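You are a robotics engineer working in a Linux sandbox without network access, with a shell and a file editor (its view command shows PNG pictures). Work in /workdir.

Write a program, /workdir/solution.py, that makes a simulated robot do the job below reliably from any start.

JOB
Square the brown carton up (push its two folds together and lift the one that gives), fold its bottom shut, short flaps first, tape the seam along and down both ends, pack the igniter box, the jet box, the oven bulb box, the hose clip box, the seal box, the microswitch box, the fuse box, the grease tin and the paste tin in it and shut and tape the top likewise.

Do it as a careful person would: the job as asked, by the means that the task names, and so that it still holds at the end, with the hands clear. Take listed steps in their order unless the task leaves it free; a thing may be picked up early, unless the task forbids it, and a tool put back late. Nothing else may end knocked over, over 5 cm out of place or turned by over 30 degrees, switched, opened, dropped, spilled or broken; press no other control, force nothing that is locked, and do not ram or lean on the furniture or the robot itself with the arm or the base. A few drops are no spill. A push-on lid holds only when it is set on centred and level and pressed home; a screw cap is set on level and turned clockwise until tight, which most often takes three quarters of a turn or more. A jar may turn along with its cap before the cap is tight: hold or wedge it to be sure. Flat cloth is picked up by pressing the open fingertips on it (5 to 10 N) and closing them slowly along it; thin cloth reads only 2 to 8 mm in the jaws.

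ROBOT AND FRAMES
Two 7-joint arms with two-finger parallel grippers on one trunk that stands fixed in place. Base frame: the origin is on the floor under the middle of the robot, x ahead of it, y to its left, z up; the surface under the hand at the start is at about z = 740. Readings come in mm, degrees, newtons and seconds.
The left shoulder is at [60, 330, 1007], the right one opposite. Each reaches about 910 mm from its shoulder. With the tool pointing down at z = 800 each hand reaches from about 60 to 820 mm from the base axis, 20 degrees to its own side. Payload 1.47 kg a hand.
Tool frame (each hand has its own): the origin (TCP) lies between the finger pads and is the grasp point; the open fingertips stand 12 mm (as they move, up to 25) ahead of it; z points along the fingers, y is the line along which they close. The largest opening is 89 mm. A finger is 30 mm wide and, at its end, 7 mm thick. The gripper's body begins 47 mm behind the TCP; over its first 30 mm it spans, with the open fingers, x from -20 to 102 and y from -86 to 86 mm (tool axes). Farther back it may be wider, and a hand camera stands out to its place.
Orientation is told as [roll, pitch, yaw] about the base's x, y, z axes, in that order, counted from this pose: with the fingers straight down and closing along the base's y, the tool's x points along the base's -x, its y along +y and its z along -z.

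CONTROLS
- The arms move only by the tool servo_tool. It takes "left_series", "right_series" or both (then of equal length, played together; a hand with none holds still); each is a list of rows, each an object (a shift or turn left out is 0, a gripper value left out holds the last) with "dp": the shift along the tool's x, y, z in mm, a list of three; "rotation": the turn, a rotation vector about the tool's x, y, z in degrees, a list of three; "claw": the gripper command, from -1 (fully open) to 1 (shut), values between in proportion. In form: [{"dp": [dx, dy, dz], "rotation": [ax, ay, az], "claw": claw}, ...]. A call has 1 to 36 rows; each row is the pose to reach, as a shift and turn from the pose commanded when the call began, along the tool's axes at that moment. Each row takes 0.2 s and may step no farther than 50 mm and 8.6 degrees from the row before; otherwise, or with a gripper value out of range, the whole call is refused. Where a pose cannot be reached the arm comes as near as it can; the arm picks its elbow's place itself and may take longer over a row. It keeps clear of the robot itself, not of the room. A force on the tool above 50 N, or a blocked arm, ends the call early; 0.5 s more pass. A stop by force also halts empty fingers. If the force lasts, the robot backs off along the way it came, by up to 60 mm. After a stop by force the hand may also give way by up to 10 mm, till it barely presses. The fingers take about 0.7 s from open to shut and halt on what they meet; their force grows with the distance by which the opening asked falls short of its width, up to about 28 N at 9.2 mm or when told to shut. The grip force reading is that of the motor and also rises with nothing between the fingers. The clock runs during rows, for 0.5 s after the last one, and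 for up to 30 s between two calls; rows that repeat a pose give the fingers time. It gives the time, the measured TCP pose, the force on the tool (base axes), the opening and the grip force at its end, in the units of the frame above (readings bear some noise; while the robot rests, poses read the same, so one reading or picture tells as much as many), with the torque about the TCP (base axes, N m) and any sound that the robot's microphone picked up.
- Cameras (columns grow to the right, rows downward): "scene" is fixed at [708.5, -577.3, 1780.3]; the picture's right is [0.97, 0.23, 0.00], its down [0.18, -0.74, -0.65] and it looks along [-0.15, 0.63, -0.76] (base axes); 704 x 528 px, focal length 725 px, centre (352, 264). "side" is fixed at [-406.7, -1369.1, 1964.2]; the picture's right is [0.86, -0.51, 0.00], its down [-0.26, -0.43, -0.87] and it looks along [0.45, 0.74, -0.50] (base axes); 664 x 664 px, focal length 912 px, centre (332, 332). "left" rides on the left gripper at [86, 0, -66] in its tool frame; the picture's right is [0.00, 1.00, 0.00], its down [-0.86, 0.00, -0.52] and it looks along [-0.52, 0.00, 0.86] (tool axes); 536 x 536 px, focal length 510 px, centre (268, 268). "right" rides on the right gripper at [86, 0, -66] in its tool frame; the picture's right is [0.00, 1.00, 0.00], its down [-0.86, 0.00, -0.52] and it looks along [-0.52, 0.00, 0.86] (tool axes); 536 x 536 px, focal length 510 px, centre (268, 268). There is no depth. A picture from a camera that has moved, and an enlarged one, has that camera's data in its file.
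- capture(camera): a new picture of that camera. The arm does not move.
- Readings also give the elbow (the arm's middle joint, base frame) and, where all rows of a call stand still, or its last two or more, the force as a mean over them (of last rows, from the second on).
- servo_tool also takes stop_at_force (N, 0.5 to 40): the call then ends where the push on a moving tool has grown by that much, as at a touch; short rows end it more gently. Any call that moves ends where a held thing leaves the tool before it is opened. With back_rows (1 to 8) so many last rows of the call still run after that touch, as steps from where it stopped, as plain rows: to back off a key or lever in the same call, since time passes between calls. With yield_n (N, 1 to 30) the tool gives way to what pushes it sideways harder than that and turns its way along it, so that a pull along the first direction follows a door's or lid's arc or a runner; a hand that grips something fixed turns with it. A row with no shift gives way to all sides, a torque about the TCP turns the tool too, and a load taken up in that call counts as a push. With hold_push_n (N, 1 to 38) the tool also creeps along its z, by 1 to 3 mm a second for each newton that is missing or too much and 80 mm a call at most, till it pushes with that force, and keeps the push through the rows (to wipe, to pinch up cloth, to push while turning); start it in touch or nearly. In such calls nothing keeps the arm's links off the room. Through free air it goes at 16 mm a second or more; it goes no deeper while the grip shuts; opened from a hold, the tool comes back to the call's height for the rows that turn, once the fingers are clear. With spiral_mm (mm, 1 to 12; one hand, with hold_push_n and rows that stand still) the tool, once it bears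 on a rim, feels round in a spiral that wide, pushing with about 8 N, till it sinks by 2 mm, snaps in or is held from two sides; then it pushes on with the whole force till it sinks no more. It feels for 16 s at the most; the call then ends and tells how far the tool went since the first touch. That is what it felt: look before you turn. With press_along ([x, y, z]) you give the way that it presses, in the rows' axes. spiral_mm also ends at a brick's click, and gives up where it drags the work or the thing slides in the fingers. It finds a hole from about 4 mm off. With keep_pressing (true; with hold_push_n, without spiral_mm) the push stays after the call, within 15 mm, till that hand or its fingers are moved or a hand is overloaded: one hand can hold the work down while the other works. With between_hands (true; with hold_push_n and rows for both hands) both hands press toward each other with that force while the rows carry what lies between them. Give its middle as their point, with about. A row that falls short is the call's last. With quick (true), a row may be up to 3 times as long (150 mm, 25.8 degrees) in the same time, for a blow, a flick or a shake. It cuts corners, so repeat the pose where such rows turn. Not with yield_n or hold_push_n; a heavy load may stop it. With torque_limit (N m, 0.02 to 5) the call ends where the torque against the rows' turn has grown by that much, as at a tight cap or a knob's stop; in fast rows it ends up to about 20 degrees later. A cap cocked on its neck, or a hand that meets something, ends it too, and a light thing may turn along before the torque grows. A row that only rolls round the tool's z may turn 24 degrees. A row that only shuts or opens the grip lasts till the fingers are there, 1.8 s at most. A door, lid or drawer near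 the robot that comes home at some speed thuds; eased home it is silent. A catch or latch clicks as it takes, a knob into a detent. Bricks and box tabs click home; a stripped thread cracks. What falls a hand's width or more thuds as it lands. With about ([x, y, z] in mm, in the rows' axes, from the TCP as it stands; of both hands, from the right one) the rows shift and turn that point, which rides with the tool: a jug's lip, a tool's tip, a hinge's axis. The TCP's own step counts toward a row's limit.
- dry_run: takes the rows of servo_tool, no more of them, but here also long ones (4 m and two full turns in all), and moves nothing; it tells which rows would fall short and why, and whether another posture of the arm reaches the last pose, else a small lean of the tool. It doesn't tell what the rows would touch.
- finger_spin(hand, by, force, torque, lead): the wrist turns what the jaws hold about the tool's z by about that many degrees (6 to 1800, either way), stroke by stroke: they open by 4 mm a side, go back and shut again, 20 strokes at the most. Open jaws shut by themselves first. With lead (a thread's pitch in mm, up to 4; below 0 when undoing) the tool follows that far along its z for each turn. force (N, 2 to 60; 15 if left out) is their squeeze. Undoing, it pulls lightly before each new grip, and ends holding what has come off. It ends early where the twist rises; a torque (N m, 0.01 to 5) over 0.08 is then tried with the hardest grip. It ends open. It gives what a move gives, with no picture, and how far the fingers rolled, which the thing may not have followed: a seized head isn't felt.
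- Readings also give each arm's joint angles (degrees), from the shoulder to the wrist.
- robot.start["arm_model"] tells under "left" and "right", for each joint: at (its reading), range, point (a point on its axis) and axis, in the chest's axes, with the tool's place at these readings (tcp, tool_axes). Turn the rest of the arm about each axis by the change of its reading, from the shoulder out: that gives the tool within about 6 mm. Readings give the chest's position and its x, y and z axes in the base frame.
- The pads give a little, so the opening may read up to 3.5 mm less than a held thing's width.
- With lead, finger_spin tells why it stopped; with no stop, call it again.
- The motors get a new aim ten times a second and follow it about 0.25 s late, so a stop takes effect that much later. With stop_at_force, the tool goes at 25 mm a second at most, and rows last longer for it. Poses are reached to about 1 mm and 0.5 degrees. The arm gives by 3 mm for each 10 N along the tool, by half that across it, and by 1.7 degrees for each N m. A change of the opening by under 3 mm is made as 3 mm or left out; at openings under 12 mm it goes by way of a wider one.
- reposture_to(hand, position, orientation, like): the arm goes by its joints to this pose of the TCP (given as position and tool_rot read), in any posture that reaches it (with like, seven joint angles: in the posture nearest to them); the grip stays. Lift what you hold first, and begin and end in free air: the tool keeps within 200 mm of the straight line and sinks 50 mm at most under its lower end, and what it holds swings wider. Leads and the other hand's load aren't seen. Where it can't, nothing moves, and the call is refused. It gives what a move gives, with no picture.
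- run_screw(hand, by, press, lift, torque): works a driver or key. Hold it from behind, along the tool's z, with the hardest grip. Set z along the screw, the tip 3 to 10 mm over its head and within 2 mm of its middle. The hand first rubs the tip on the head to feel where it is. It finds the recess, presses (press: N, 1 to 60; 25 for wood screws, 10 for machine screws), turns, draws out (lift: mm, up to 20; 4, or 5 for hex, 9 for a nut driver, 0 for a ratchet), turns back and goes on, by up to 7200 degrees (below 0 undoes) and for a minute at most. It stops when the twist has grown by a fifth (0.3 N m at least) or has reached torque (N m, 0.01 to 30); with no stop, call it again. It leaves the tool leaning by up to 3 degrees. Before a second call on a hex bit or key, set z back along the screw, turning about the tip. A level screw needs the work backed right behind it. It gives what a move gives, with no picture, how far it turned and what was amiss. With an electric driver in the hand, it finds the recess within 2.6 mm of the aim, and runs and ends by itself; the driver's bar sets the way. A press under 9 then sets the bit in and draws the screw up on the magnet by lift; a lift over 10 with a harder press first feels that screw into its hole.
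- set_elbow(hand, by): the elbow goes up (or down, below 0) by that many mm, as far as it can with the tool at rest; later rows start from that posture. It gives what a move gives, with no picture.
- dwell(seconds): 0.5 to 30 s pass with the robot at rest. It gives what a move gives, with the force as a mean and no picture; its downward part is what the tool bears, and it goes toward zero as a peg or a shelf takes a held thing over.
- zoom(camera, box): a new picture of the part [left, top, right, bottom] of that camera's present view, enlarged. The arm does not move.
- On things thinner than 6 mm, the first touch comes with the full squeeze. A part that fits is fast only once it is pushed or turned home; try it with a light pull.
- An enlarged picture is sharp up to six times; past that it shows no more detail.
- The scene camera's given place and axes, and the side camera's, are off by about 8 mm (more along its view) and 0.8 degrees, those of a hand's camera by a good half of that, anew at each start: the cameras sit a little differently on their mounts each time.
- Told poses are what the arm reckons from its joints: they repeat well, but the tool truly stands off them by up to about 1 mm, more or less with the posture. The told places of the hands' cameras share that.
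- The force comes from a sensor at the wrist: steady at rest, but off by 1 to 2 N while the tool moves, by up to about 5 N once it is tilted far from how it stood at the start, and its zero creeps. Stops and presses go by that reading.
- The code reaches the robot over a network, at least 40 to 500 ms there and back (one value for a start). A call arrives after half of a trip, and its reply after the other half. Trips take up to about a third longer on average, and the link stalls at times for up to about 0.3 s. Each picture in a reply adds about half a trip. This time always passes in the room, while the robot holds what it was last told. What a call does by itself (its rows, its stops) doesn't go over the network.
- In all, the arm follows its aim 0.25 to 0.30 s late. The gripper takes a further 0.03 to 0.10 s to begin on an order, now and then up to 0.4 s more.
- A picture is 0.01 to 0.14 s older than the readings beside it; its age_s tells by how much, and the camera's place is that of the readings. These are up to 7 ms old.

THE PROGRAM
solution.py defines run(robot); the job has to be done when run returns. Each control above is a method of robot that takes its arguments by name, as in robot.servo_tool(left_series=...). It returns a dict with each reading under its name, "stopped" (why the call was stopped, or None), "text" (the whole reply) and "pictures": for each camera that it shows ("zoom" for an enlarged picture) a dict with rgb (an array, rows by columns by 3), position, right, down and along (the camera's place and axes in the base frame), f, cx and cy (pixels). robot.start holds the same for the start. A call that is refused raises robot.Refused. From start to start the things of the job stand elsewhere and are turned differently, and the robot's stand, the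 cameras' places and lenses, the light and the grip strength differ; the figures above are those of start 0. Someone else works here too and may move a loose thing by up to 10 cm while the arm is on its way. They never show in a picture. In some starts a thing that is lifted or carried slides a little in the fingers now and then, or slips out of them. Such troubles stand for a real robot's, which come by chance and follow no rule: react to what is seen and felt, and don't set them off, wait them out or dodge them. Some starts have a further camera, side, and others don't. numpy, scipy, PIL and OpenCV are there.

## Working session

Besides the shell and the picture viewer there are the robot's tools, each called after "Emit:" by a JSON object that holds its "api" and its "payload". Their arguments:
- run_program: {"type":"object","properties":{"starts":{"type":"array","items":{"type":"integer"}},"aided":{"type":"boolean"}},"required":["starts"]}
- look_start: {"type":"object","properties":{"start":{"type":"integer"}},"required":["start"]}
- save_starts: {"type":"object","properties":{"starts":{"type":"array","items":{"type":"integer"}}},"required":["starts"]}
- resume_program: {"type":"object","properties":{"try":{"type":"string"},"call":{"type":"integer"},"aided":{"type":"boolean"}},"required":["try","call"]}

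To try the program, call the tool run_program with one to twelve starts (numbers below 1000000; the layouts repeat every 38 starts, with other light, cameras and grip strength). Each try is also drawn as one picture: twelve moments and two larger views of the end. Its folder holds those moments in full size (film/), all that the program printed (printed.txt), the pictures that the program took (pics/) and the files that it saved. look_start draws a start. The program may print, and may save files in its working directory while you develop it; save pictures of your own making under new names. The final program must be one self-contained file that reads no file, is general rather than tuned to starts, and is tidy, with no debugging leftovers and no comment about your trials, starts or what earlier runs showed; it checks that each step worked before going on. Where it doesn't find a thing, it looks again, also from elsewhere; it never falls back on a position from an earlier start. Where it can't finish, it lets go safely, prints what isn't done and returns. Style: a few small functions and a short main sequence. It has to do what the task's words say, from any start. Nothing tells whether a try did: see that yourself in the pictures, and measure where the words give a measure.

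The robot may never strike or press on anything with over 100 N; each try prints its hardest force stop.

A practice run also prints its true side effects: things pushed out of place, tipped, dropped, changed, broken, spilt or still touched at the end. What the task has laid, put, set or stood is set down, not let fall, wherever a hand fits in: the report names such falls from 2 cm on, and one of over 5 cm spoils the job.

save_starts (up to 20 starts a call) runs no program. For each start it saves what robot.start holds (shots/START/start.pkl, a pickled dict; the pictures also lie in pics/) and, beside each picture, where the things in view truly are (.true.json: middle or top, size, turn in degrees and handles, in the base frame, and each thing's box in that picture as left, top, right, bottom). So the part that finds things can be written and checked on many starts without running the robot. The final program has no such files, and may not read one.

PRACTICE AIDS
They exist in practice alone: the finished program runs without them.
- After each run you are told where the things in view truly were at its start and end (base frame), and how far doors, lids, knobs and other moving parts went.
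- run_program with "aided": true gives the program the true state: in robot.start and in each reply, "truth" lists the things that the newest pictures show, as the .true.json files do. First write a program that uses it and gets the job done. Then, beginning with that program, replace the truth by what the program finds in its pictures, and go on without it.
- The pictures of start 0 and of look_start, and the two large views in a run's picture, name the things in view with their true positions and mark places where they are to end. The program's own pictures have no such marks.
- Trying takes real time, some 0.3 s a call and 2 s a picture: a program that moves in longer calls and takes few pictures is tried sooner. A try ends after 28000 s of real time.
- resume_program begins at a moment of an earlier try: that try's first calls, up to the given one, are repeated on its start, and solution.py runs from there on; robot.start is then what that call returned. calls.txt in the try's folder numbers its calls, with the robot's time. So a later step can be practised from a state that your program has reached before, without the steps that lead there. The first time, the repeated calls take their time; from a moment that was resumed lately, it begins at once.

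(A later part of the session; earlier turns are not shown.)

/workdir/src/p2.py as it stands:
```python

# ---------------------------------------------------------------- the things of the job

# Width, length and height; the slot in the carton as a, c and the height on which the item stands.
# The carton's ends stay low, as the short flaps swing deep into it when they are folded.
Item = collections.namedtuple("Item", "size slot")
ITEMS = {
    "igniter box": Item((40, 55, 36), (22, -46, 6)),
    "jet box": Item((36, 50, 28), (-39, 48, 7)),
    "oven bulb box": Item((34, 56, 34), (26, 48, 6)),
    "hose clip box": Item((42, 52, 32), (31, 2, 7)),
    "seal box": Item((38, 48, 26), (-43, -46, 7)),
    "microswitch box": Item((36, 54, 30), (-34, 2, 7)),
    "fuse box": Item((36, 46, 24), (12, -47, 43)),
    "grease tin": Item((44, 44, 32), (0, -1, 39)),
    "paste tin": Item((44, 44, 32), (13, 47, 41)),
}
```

```bash
cd /workdir; wc -l src/*.py; cat b.sh; cat src/p1.py
```

```text
   47 src/dbg.py
   17 src/m1.py
   59 src/m2.py
   18 src/m3.py
  332 src/p1.py
   17 src/p2.py
  139 src/p3.py
  116 src/p4.py
  144 src/p5.py
    1 src/st.py
  890 total
#!/bin/bash
# b.sh main.py : dev build
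cd /workdir/src; cat p1.py $( [ -f p2.py ] && echo p2.py ) p3.py $( [ -f p4.py ] && echo p4.py ) $( [ -f p5.py ] && echo p5.py ) dbg.py "$@" > ../solution.py; python3 -m py_compile ../solution.py
"""Square a flat carton up, shut and tape its bottom, pack nine things in it, shut and tape its top."""
import collections
import functools
import itertools

import cv2
import numpy as np
from scipy.optimize import least_squares
from scipy.spatial.transform import Rotation as Rot

X, Y, Z = np.eye(3)
TABLE = 740.0
CLEAR = TABLE + 305                     # a hand this high passes over everything
DOWN = np.diag([-1.0, 1.0, -1.0])       # the tool's axes at roll = pitch = yaw = 0
HANDS = ("left", "right")
SHOULDER = {"left": np.array([60.0, 330, 1007]), "right": np.array([60.0, -330, 1007])}
WRIST, WRIST_OFFSET = 247.0, 76.0       # from the TCP back to the wrist, and from there aside to the forearm
REACH = 632.0                           # from the shoulder to the forearm's end, with the elbow still bent


class Trouble(Exception):
    """A step did not work."""


# ---------------------------------------------------------------- geometry

def vec(*values):
    return np.array(values, float)


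def unit(v):
    return np.asarray(v, float) / np.linalg.norm(v)


def cos(degrees):
    return np.cos(np.radians(degrees))


def sin(degrees):
    return np.sin(np.radians(degrees))


def turned(axis, degrees):
    return Rot.from_rotvec(unit(axis) * degrees, degrees=True).as_matrix()


def heading(degrees):
    return vec(cos(degrees), sin(degrees), 0)


def bearing(v):
    return np.degrees(np.arctan2(v[1], v[0]))


def wrap(angle, period=360):
    return (angle + period / 2) % period - period / 2


def axes(z, x):
    """Tool axes with the fingers along z and the camera on the side x."""
    z = unit(z)
    x = unit(x - z * (x @ z))
    return np.c_[x, np.cross(z, x), z]


def leaning(inward, tilt, down=-Z):
    """Tool axes with the fingers tilted toward inward and the camera on the outer side."""
    return axes(down * cos(tilt) + inward * sin(tilt), -inward)


def tip(width):
    """How far the fingertips stand ahead of the TCP at an opening."""
    return np.interp(width, [0, 30, 44, 58, 75, 89], [24.5, 24.3, 23, 21, 17, 12])


def placed(point, rotation, local):
    """The pose that brings a point of the tool to a point of the room."""
    return point - rotation @ local, rotation


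def shifted(pose, by):
    return pose[0] + by, pose[1]


def apart(one, other):
    """How far two poses differ, in mm plus five for each degree."""
    return np.linalg.norm(one[0] - other[0]) + 5 * np.degrees(Rot.from_matrix(one[1].T @ other[1]).magnitude())


def stretch(hand, pose):
    """How far the arm has to stretch for a pose."""
    arm = pose[0] - WRIST * pose[1][:, 2] - SHOULDER[hand]
    return np.hypot(arm @ pose[1][:, 2], np.linalg.norm(np.cross(arm, pose[1][:, 2])) - WRIST_OFFSET)


def eased(hand, pose):
    """The pose, tilted about the fingertips toward the shoulder as far as the arm's reach needs."""
    point = pose[0] + tip(0) * pose[1][:, 2]
    axis = np.cross(pose[1][:, 2], point - SHOULDER[hand])
    for tilt in range(60):
        tilted = placed(point, turned(axis, tilt) @ pose[1], tip(0) * Z)
        if stretch(hand, tilted) < REACH:
            break
    return tilted


def above(poses, height=CLEAR):
    return {hand: eased(hand, (vec(*p[:2], max(height, p[2])), r)) for hand, (p, r) in poses.items()}


def swing_twist(hand, pose):
    """A pose as position, swing away from straight down and twist of the wrist from its middle."""
    position, rotation = pose
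    axis = np.cross(-Z, rotation[:, 2])
    swing = axis / max(np.linalg.norm(axis), 1e-9) * np.arccos(np.clip(-rotation[2, 2], -1, 1))
    camera = bearing(Rot.from_rotvec(-swing).apply(rotation[:, 0]))
    outward = bearing(position - WRIST * rotation[:, 2] - SHOULDER[hand])
    return np.r_[position, np.degrees(swing), outward + wrap(camera - outward)], outward


def straight(hand, start, goal, seventh=0):
    """Both ends of a straight move, with the twist counted so that the last joint (now at seventh) stays in range."""
    (a, outward), (b, _) = swing_twist(hand, start), swing_twist(hand, goal)
    twist = seventh * (1 if hand == "left" else -1)
    if min(abs(twist), abs(a[6] - outward)) > 130:
        a[6] = outward + twist + wrap(a[6] - outward - twist)
    if apart((0, start[1]), (0, goal[1])) < 80:
        b[6] = a[6] + wrap(b[6] - a[6])
    return a, b


def route(start, goals, step, turn, seventh=None):
    """Lists of poses, by hand, that lead straight through the goals at step mm and turn degrees a row."""
    paths = {hand: [] for hand in goals[0]}
    for goal in goals:
        ends = {hand: straight(hand, start[hand], goal[hand], seventh[hand] if seventh else 0) for hand in paths}
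        count = max(max(np.linalg.norm((b - a)[:3]) / step, (np.linalg.norm((b - a)[3:6]) + abs(b[6] - a[6])) / turn)
                    for a, b in ends.values())
        for hand, (a, b) in ends.items():
            paths[hand] += [(v[:3], Rot.from_rotvec(v[3:6], degrees=True).as_matrix() @ turned(Z, v[6] + 180) @ DOWN)
                            for v in np.linspace(a, b, int(count) + 2)[1:]]
        start, seventh = goal, None
    return paths


# ---------------------------------------------------------------- motion

class Arm:
    """An arm's kinematics, to foresee the postures through which its controller will take it."""

    def __init__(self, hand, model, chest):
        self.hand, self.side = hand, 1 if hand == "left" else -1
        self.at, self.limits, self.axes = (np.array(model[key]) for key in ("at", "range", "axis"))
        self.points = np.array([*model["point"], model["tcp"]]) + chest
        self.tool = Rot.from_matrix(np.array(model["tool_axes"]).T).as_matrix()

    def chain(self, joints):
        """A point on each joint's axis and last the TCP, the joints' axes, and the tool's axes."""
        frames = [np.eye(3)]
        for turn in Rot.from_rotvec(self.axes * (joints - self.at)[:, None], degrees=True).as_matrix():
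            frames.append(frames[-1] @ turn)
        links = np.einsum("kij,kj->ki", frames[1:], np.diff(self.points, axis=0))
        return (np.cumsum([self.points[0], *links], axis=0), np.einsum("kij,kj->ki", frames[1:], self.axes),
                frames[-1] @ self.tool)

    def reach(self, joints, pose, rounds=6):
        """The joint angles that the least motion leads to, and by how many mm they miss the pose."""
        for _ in range(rounds):
            points, shafts, tool = self.chain(joints)
            error = np.r_[(pose[0] - points[7]) / 300, Rot.from_matrix(pose[1] @ tool.T).as_rotvec()]
            if np.linalg.norm(error) < 0.002:
                break
            rates = np.c_[np.cross(shafts, points[7] - points[:7]) / 300, shafts]
            change = np.degrees(rates @ np.linalg.solve(rates.T @ rates + 0.0003 * np.eye(6), error))
            joints = joints + change * min(1, 20 / abs(change).max())
        return joints, 300 * np.linalg.norm(error)

    def strain(self, joints, lowest=0):
        """Grows as a joint nears its stop, the elbow sinks or sticks out, or the TCP comes under lowest."""
        points = self.chain(joints)[0]
        out = points[3, 1] - 345 if self.hand == "left" else (-470 - points[3, 1]) / 2
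        margin = np.minimum(joints - self.limits[:, 0], self.limits[:, 1] - joints).min()
        return max(0, 4 * (12 - margin), out, (1120 - points[3, 2]) / 2, 3 * (lowest - points[7, 2]))

    def way(self, now, goal):
        """Postures that lead from now to goal in short steps. A wrist that turns over is held straight meanwhile."""
        stages = [now, goal]
        if abs(now[4] - goal[4]) > 100:
            stages[1:1] = [np.r_[joints[:5], 10, joints[6]] for joints in stages]
        return [joints for first, last in zip(stages, stages[1:])
                for joints in np.linspace(first, last, int(abs(last - first)[:6].max() / 55) + 2)[1:]]

    def posture(self, now, path):
        """The posture at the path's first pose from which the arm follows the rest with the least strain."""
        twisted, outward = swing_twist(self.hand, path[0])
        lowest, best = min(self.chain(now)[0][7, 2], path[0][0][2]) - 25, (np.inf, now)
        for (fifth, sixth), inward in itertools.product([(0, 60), (0, -30), (110, 40), (-110, 40)], [0, 25, -25, 50, -50]):
            seed = vec(inward - self.side * outward, 20, -inward, 100, fifth, sixth,
                       wrap(self.side * (twisted[6] - outward) - fifth))
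            first, miss = self.reach(seed, path[0], 30)
            cost = max(5 * (miss - 1), *(self.strain(joints, lowest) for joints in self.way(now, first)),
                       self.strain((now + first) / 2, lowest * (abs(now[4] - first[4]) <= 100)))
            joints, bonus = first, (abs(first[2]) + abs(first[4])) / 20
            for pose in path[1:]:
                if cost + bonus > best[0]:
                    break
                before, (joints, miss) = joints, self.reach(joints, pose)
                cost = max(cost, 5 * (miss - 1), self.strain(joints), (abs(joints - before).max() - 20) / 2)
            best = min(best, (cost + bonus, first), key=lambda pair: pair[0])
            if best[0] < 4:
                break
        if best[0] > 25: say("strain", self.hand, round(best[0]), best[1].round())  #D
        return best[1]


class Bot:
    """Keeps track of both hands' commanded poses and moves them in the base frame."""

    def __init__(self, robot):
        self.robot, self.heard, self.width, self.carrying = robot, "", {}, set()
        self.last = robot.start
        if "arm_model" not in self.last: import pickle; self.last = dict(robot.dwell(seconds=0.5), arm_model=pickle.loads(MODEL))  #D
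        self.arms = {hand: Arm(hand, self.last["arm_model"][hand], self.last["chest position"]) for hand in HANDS}
        self.aim = {hand: self.pose(hand) for hand in HANDS}

    def pose(self, hand):
        rotation = Rot.from_euler("xyz", self.last[hand + "_tool_rot"], degrees=True).as_matrix()
        return vec(*self.last[hand + "_position"]), rotation @ DOWN

    def joints(self, hand):
        return vec(*self.last[hand + "_joint angles"])

    def force(self, hand):
        return vec(*self.last[hand + "_wrist_force"])

    def opening(self, hand):
        return self.last[hand + "_grip_width"]

    def note(self, reply):
        self.last = reply
        if "heard" in reply["text"] and set(reply["text"].split("heard:")[1].split("\n")[0].replace(",", " ").split()) - {"rip"}: log(self, "SOUND")  #D
        self.heard += " ".join(line for line in reply["text"].splitlines() if "heard" in line)

    def wait(self, seconds):
        self.note(self.robot.dwell(seconds=seconds))

    def rows(self, hand, path):
        position, rotation = self.aim[hand]
        claw = {"claw": float(np.clip(1 - self.width[hand] / 44.5, -1, 1))} if hand in self.width else {}
        return [dict(dp=(rotation.T @ (p - position)).tolist(),
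                     rotation=Rot.from_matrix(rotation.T @ r).as_rotvec(degrees=True).tolist(), **claw)
                for p, r in path]

    def play(self, paths, **options):
        """Plays equally long lists of poses. Returns at a touch that was asked for; other stops raise Trouble."""
        first, count = 0, len(next(iter(paths.values())))
        while first < count:
            part = {hand: path[first:first + 36] for hand, path in paths.items()}
            before = self.last, dict(self.aim)  #D
            resting = {hand: self.pose(hand) for hand in HANDS if hand not in part}
            self.note(self.robot.servo_tool(**{hand + "_series": self.rows(hand, part[hand]) for hand in part}, **options))
            stopped = self.last["stopped"]
            record(self, before, part)  #D
            if (stopped and "as was asked" not in stopped) or "of reach" in self.last["text"]: log(self, "STOP")  #D
            for hand in resting if stopped else ():     # a stop also takes the push out of a resting hand
                paths, self.aim[hand] = {**paths, hand: [self.aim[hand]] * count}, resting[hand]
            for hand, path in part.items():
                miss = np.linalg.norm(self.pose(hand)[0] - path[-1][0]) * (hand + " hand out of reach" in self.last["text"])
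                self.aim[hand] = self.pose(hand) if stopped or miss > 3 else path[-1]
                stopped = stopped or (miss > 9 and f"the {hand} hand could not reach its goal")
            if not stopped:
                first += 36
            elif "as was asked" in stopped:
                return
            elif "left the tool" in stopped and not any(hand + " hand" in stopped for hand in self.carrying):
                first += int(np.argmin([sum(apart(self.aim[hand], part[hand][row]) for hand in part)
                                        for row in range(min(36, count - first))]))
            else:
                raise Trouble(stopped)

    def move(self, *goals, step=40, turn=7, widths=None, **options):
        """Goes straight through the goals, each a dict of poses by hand, at step mm and turn degrees a row."""
        self.width.update(widths or {})
        self.play(route(self.aim, goals, step, turn, {hand: self.joints(hand)[6] for hand in HANDS}), **options)

    def grip(self, hand, width):
        self.width[hand] = width
        self.play({hand: [self.aim[hand]] * 3})

    def lift(self, *hands, height=CLEAR):
        self.move(above({hand: self.aim[hand] for hand in hands}, height), step=25)

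    def press(self, hand, toward, newtons, unloaded, give):
        """Moves the hand along toward till it pushes that hard; returns how far it went. give is in mm a newton."""
        total = 0.0
        for _ in range(6):
            missing = newtons + (self.force(hand) - unloaded) @ toward
            if abs(missing) < 0.1 * newtons:
                return total
            total += give * missing
            self.move({hand: shifted(self.aim[hand], give * missing * toward)}, step=3)
            if hand == "right": log(self, f"  press {total:.1f}")  #D
        if abs(newtons + (self.force(hand) - unloaded) @ toward) > 0.4 * newtons:
            raise Trouble(f"the {hand} hand did not meet the carton")
        return total

    def fly(self, goal, *later, widths=None):
        """Goes by the joints from one high pose to another, into a posture that suits the later goals too."""
        for hand, path in route(goal, (goal, *later), 40, 7).items():
            arm, now = self.arms[hand], self.joints(hand)
            for joints in arm.way(now, arm.posture(now, path)):
                points, _, tool = arm.chain(joints)
                self.reposture(hand, (points[7], tool), joints)
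        self.move(goal, widths=widths)

    def reposture(self, hand, pose, joints):
        orientation = Rot.from_matrix(pose[1] @ DOWN).as_euler("xyz", degrees=True)
        try:
            self.note(self.robot.reposture_to(hand=hand, position=pose[0].tolist(), orientation=orientation.tolist(),
                                              like=joints.tolist()))
        except self.robot.Refused as refusal:
            say("refused", hand, joints.round(), self.joints(hand), refusal)  #D
            return
        self.aim[hand] = pose
        if self.last["stopped"]:
            self.aim = {hand: self.pose(hand) for hand in HANDS}
            raise Trouble(self.last["stopped"])

    def park(self, *hands):
        """Lifts the hands and takes them aside."""
        self.lift(*hands)
        self.fly({hand: (vec(520, 250 if hand == "left" else -280, CLEAR + 40), axes(-Z, X)) for hand in hands})
```

```bash
cd /workdir; cat src/p2.py src/p3.py src/p4.py
```

```text
# ---------------------------------------------------------------- the things of the job

# Width, length and height; the slot in the carton as a, c and the height on which the item stands.
# The carton's ends stay low, as the short flaps swing deep into it when they are folded.
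Item = collections.namedtuple("Item", "size slot")
ITEMS = {
    "igniter box": Item((40, 55, 36), (22, -46, 6)),
    "jet box": Item((36, 50, 28), (-39, 48, 7)),
    "oven bulb box": Item((34, 56, 34), (26, 48, 6)),
    "hose clip box": Item((42, 52, 32), (31, 2, 7)),
    "seal box": Item((38, 48, 26), (-43, -46, 7)),
    "microswitch box": Item((36, 54, 30), (-34, 2, 7)),
    "fuse box": Item((36, 46, 24), (12, -47, 43)),
    "grease tin": Item((44, 44, 32), (0, -1, 39)),
    "paste tin": Item((44, 44, 32), (13, 47, 41)),
}

# ---------------------------------------------------------------- the carton

LONG, WIDE, HIGH, FLAP, CARD = 220.0, 150.0, 101.0, 75.0, 3.6   # between the creases; the card's thickness
HALF_LONG, HALF_WIDE = LONG / 2 + CARD, WIDE / 2 + CARD         # outside
BOTTOM_UP, UPRIGHT = FLAP + HIGH + 2.8, HIGH + CARD             # height of the shut face over the table


class Site:
    """A frame on the table: a runs along the carton's seam toward the robot, c across it to the right."""

    def __init__(self, centre, along):
        self.centre, self.a, self.c = vec(*centre[:2], TABLE), unit(along), np.cross(Z, unit(along))

    def at(self, a, c, height):
        return self.centre + a * self.a + c * self.c + height * Z


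def square_up(bot, flat):
    """Pushes the folds together till the carton opens, bends it past square and stands it on a short wall."""
    across, corner = flat.c, vec(-15, 0, tip(36) - 6)

    def folds(left, right, left_tilt=0, right_tilt=0):
        return dict(left=placed(left, leaning(across, left_tilt), corner),
                    right=placed(right, leaning(-across, right_tilt), corner))

    def level(gap, height):
        return folds(flat.at(0, -gap / 2, height), flat.at(0, gap / 2, height))

    def bent(foot, long_slope, short_slope, left_tilt, right_tilt, back=0):
        left = flat.at(0, foot - LONG * cos(long_slope), 5 + LONG * sin(long_slope))
        right = flat.at(0, foot + WIDE * cos(short_slope), 5 + WIDE * sin(short_slope))
        squeeze = 3 * unit(right - left) - back * across
        return folds(left + squeeze, right - squeeze, left_tilt, right_tilt)

    bot.fly(above(level(320, 0), TABLE + 250), level(382, 8), bent(-60, 75, 53, 10, 30), bent(-60, 90, 18, 20, 32),
            widths=dict(left=36, right=36))
    bot.move(level(320, 70))
    bot.move(level(320, 24), level(382, 24), step=6)        # outward first: that makes room for the fingers
    bot.move(level(382, 8), step=4)
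    log(bot, "at folds")  #D
    bot.move(level(353, 8), level(353, 85), level(305, 108), step=6)
    log(bot, "popped")  #D
    bot.move(bent(0, 35, 55, 0, 0), bent(-30, 55, 60, 10, 15), bent(-60, 75, 53, 10, 30), step=10)
    bot.wait(8)
    log(bot, "bent")  #D
    bot.move(bent(-60, 90, 38, 10, 32), bent(-60, 90, 18, 20, 32, 8), step=10)
    log(bot, "stood")  #D
    bot.move(dict(left=shifted(bot.aim["left"], -30 * across), right=shifted(bot.aim["right"], 50 * across)), step=15)
    return Site(flat.at(0, -20, 0), flat.a)


def clasp(point, across, roll, gap):
    """Both hands' poses with the fingertips on the long walls, rolled about the line between them."""
    down, corner = turned(across, roll) @ -Z, vec(-15, 0, tip(72))
    return {hand: placed(point - (HALF_WIDE + gap) * inward, leaning(inward, LEAN, down), corner)
            for hand, inward in (("left", across), ("right", -across))}


def tumble(bot, start, held_at, end, set_at):
    """Lifts the carton between the hands, rolls it a quarter turn away from the robot and sets it down.

    held_at and set_at are (a, height) of the line between the hands, before and after."""
    first, last = start.at(held_at[0], 0, held_at[1]), end.at(set_at[0], 0, set_at[1])
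    top = [vec(*point[:2], TABLE + 210) for point in (first, last)]
    roll = next((roll for roll in range(45, 75, 2) if all(
        stretch(hand, pose) < REACH for hand, pose in clasp(top[1], end.c, roll - 90, 30).items())), 75)
    beside, clear = clasp(first, start.c, roll, 30), clasp(last, end.c, roll - 90, 30)
    path = [clasp(top[0] + k * (top[1] - top[0]), unit(start.c + k * (end.c - start.c)), roll - 90 * k, -6)
            for k in np.linspace(0, 1, 19)]
    bot.fly(above(beside), beside, *path, clear, above(clear), widths=dict(left=72, right=72))
    bot.move(beside, step=25)
    bot.move(clasp(first, start.c, roll, -6), step=5)
    log(bot, f"clasped {roll}")  #D
    bot.move(*path, clasp(last + 15 * Z, end.c, roll - 90, -6), step=15)
    log(bot, "rolled")  #D
    bot.move(clasp(last, end.c, roll - 90, -6), step=4)
    log(bot, "down")  #D
    bot.move(clear, step=6)
    bot.lift(*HANDS)


def fold_short_flaps(bot, box, top, past=62):
    """Folds both short flaps in at once, and so far past level that they spring back to level."""
    hinge, reach = LONG / 2 + CARD / 2, 50

    def both(a, height):
        return {hand: eased(hand, placed(box.at(end * a, 0, top - 4 + height), axes(-Z, -box.a if end < 0 else box.a), tip(0) * Z))
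                for hand, end in (("left", 1), ("right", -1))}

    arc = [both(hinge + 17 - reach * sin(angle), reach * cos(angle)) for angle in (-15, 0, 20, 40, 60)]
    deep = both(hinge - 15 - reach * cos(past), -reach * sin(past))
    bot.fly(above(arc[0], TABLE + top + 125), arc[0], deep, widths=dict(left=0, right=0))
    bot.move(arc[0], step=25)
    bot.move(*arc[1:], both(70, 0), both(70, -30), deep, step=6)
    bot.wait(6)
    log(bot, "short")  #D
    bot.move(both(70, -30), both(70, 40), both(70, 100), step=10)
    log(bot, "short rest")  #D


def fold_long_flaps(bot, box, top, start):
    """Folds both long flaps shut from the angle start; they spring half open again."""
    def both(angle):
        poses = {}
        for hand, outward in (("left", -box.c), ("right", box.c)):
            flap = Z * cos(angle) - outward * sin(angle)
            rotation = leaning(-outward, 30)
            point = 50 * flap if angle > -30 else FLAP * flap + 25 * rotation[:, 2]
            point = box.at(0, 0, top - CARD / 2) + (HALF_WIDE - CARD / 2) * outward + point
            poses[hand] = placed(point + 2 * (outward * cos(angle) + Z * sin(angle)), rotation, vec(-15, 0, tip(0)))
        return poses

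    bot.fly(above(both(start), TABLE + top + 125), both(start), both(82), widths=dict(left=0, right=0))
    bot.move(both(start), step=25)
    bot.move(*map(both, np.linspace(start, 30, 6)[1:]), step=6)
    log(bot, "long 30")  #D
    bot.move(*map(both, (45, 60, 75, 82)), step=6)
    bot.wait(4)
    log(bot, "long")  #D
    bot.lift(*HANDS)
    log(bot, "long rest")  #D


def spread_long_flaps(bot, box):
    """Bends both long flaps outward, so that a hand fits into the carton."""
    def both(out, height):
        return {hand: eased(hand, placed(box.at(0, side * (WIDE / 2 + out), UPRIGHT + height),
                                         leaning(-side * box.c, 15), tip(0) * Z))
                for hand, side in (("left", -1), ("right", 1))}

    bot.fly(above(both(-30, 110)), both(42, -14), widths=dict(left=0, right=0))
    bot.move(both(-30, 110), both(-30, 52), step=15)
    bot.move(both(-5, 50), both(15, 40), both(32, 22), both(42, 0), both(42, -14), step=6)
    bot.wait(5)
    log(bot, "spread")  #D
    bot.move(both(42, 0), both(30, 30), both(10, 100), step=10)
    log(bot, "spread rest")  #D


# ---------------------------------------------------------------- taping

# Points of the tape gun as it lies: x from the handle to the roller, z up, origin in its middle.
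GUN_HEIGHT = TABLE + 29
ROLLER, ROLLER_RADIUS = vec(141.5, -50.5, 0), 12.0
BLADE, HANDLE = vec(130, -24, 0), vec(-56, -18.5, 3)
GUN_GRIP = axes(X * sin(46) - Z * cos(46), X)   # at this lean the handle rests against the palm and cannot pivot


def take_gun(bot, gun):
    """Grips the gun by its handle and lifts it; returns the pose in which it lay."""
    pose = gun[0] + gun[1] @ HANDLE, gun[1] @ GUN_GRIP
    bot.fly(above(dict(right=pose), TABLE + 250), dict(right=shifted(pose, 100 * Z)), dict(right=pose), widths=dict(right=46))
    bot.move(dict(right=shifted(pose, 100 * Z)), dict(right=shifted(pose, 35 * Z)), step=20)
    bot.move(dict(right=pose), step=6)
    bot.grip("right", 0)
    bot.move(dict(right=shifted(pose, 60 * Z)), step=8)
    bot.move(above(dict(right=pose), TABLE + 250), step=20)
    log(bot, f"gun {bot.opening('right')} {bot.last['right_grasp_force']}")  #D
    return pose


def put_gun_back(bot, pose):
    bot.fly(above(dict(right=pose), TABLE + 250), dict(right=shifted(pose, 100 * Z)), dict(right=pose))
    bot.move(dict(right=shifted(pose, 100 * Z)), dict(right=shifted(pose, 25 * Z)), step=20)
    bot.move(dict(right=pose), step=4)
    bot.grip("right", 46)
    bot.move(dict(right=shifted(pose, 100 * Z)), step=15)
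    bot.park("right")


def holding(box, top, a, height, tilt):
    """The left hand's pose with a finger on each long flap, astride the seam."""
    return dict(left=placed(box.at(a, 0, top + height), leaning(-box.a, tilt) @ turned(Z, 180), vec(0, 0, tip(70))))


def hold_shut(bot, box, top, a, tilt):
    unloaded = bot.force("left")
    bot.move(holding(box, top, a, 0, tilt), step=8)
    bot.press("left", -Z, 18, unloaded, 0.4)
    log(bot, "held")  #D


def let_go_of_flaps(bot, box):
    bot.move(dict(left=shifted(bot.aim["left"], 45 * Z)), step=6, widths=dict(left=76))
    bot.move(dict(left=shifted(bot.aim["left"], 25 * Z - 170 * box.c)))


def tape_seam(bot, box, top):
    """Rolls tape up the far end, along the seam and down the near end, and cuts it there."""
    def roller(a, height, pitch, c=0):
        forward = -Z * cos(pitch) - box.a * sin(pitch)
        gun = np.c_[forward, np.cross(box.c, forward), box.c]
        return dict(right=(box.at(a, c, top + height) + gun @ (HANDLE - ROLLER), gun @ GUN_GRIP))

    wall, face = HALF_LONG + ROLLER_RADIUS, ROLLER_RADIUS
    aside = [dict(left=shifted(holding(box, top, a, 70, tilt)["left"], -170 * box.c)) for a, tilt in ((80, 20), (-40, 0))]
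    bot.fly(above(holding(box, top, 80, 75, 20)), holding(box, top, 80, 0, 20), *aside, holding(box, top, -40, 0, 0),
            widths=dict(left=70))
    bot.move(holding(box, top, 80, 75, 20))
    hold_shut(bot, box, top, 80, 20)
    bot.fly(roller(-wall - 15, 40, 0, 150), roller(-wall, -55, 0), roller(-wall, 9, 0), roller(-40, 9, 18),
            roller(95, 5, 50), roller(wall, -66, 52), roller(wall + 40, -60, 34), roller(wall + 40, 40, 34))
    bot.move(roller(-wall - 15, -10, 0), roller(-wall - 15, -55, 0), step=25, turn=5)
    bot.wait(0.5)
    unloaded = bot.force("right")
    log(bot, "free")  #D
    bot.move(roller(-wall + 4, -55, 0), step=4)
    wall -= 4 + bot.press("right", box.a, 5.4, unloaded, 1.5)
    bot.move(roller(-wall, -8, 0), step=5)
    log(bot, "far top")  #D
    bot.move(roller(-wall, 0, 0), roller(-wall + 2, 6, 0), roller(-108, 9, 2), roller(-96, 9, 5), step=3)
    log(bot, "on top")  #D
    face = 9 - bot.press("right", -Z, 8, unloaded, 0.35)
    bot.move(roller(-72, face, 5), step=6)
    let_go_of_flaps(bot, box)
    log(bot, "left off")  #D
    bot.move(roller(-40, face - 1, 18), roller(30, face - 4, 40), step=6, turn=4)
    log(bot, "middle")  #D
    bot.move(roller(95, face - 6, 50), step=6, turn=4)
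    log(bot, "near")  #D
    bot.move({"left": shifted(holding(box, top, -40, 45, 0)["left"], -170 * box.c)}, holding(box, top, -40, 45, 0),
             widths=dict(left=70))
    hold_shut(bot, box, top, -40, 0)
    wall = HALF_LONG + ROLLER_RADIUS
    bot.move(roller(wall + 2, face - 6, 52), step=3)
    log(bot, "over")  #D
    wall -= 8
    bot.move(roller(wall + 8, -7, 52), roller(wall, -9, 52), roller(wall, -12, 52), step=3)
    log(bot, "round")  #D
    wall -= bot.press("right", -box.a, 6.5, unloaded, 1.0)
    def real():  #D
        p, r = bot.pose("right"); g = r @ GUN_GRIP.T; q = p + g @ (ROLLER - HANDLE) - box.at(0, 0, top)  #D
        return f"real {q @ box.a:.1f} {q[2]:.1f} {np.degrees(np.arctan2(-g[:, 0] @ box.a, -g[2, 0])):.1f}"  #D
    bot.move(roller(wall, -66, 52), step=5)
    log(bot, "deep " + real())  #D
    for depth in (-66, -54):
        bot.heard = ""
        for pitch in (46, 42, 38, 34):
            blade = (BLADE - ROLLER) @ vec(sin(pitch), cos(pitch), 0) - ROLLER_RADIUS
            bot.move(roller(wall + max(0, blade), depth, pitch), turn=2)
            log(bot, f"cut {pitch} " + real())  #D
            if "snap" in bot.heard:
                break
        bot.move(roller(HALF_LONG + 25, depth, pitch), step=6)
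        if "snap" in bot.heard:
            break
        bot.move(roller(HALF_LONG + 25, -54, 42), step=6)
    bot.move(roller(HALF_LONG + 55, -60, 34), step=6)
    log(bot, "off")  #D
    snap(bot, box.at(125, 0, top - 20), 110)  #D
    let_go_of_flaps(bot, box)
    bot.park("left")
    bot.move(roller(HALF_LONG + 55, 60, 34), roller(60, 60, 15, 170), step=25, turn=5)
```

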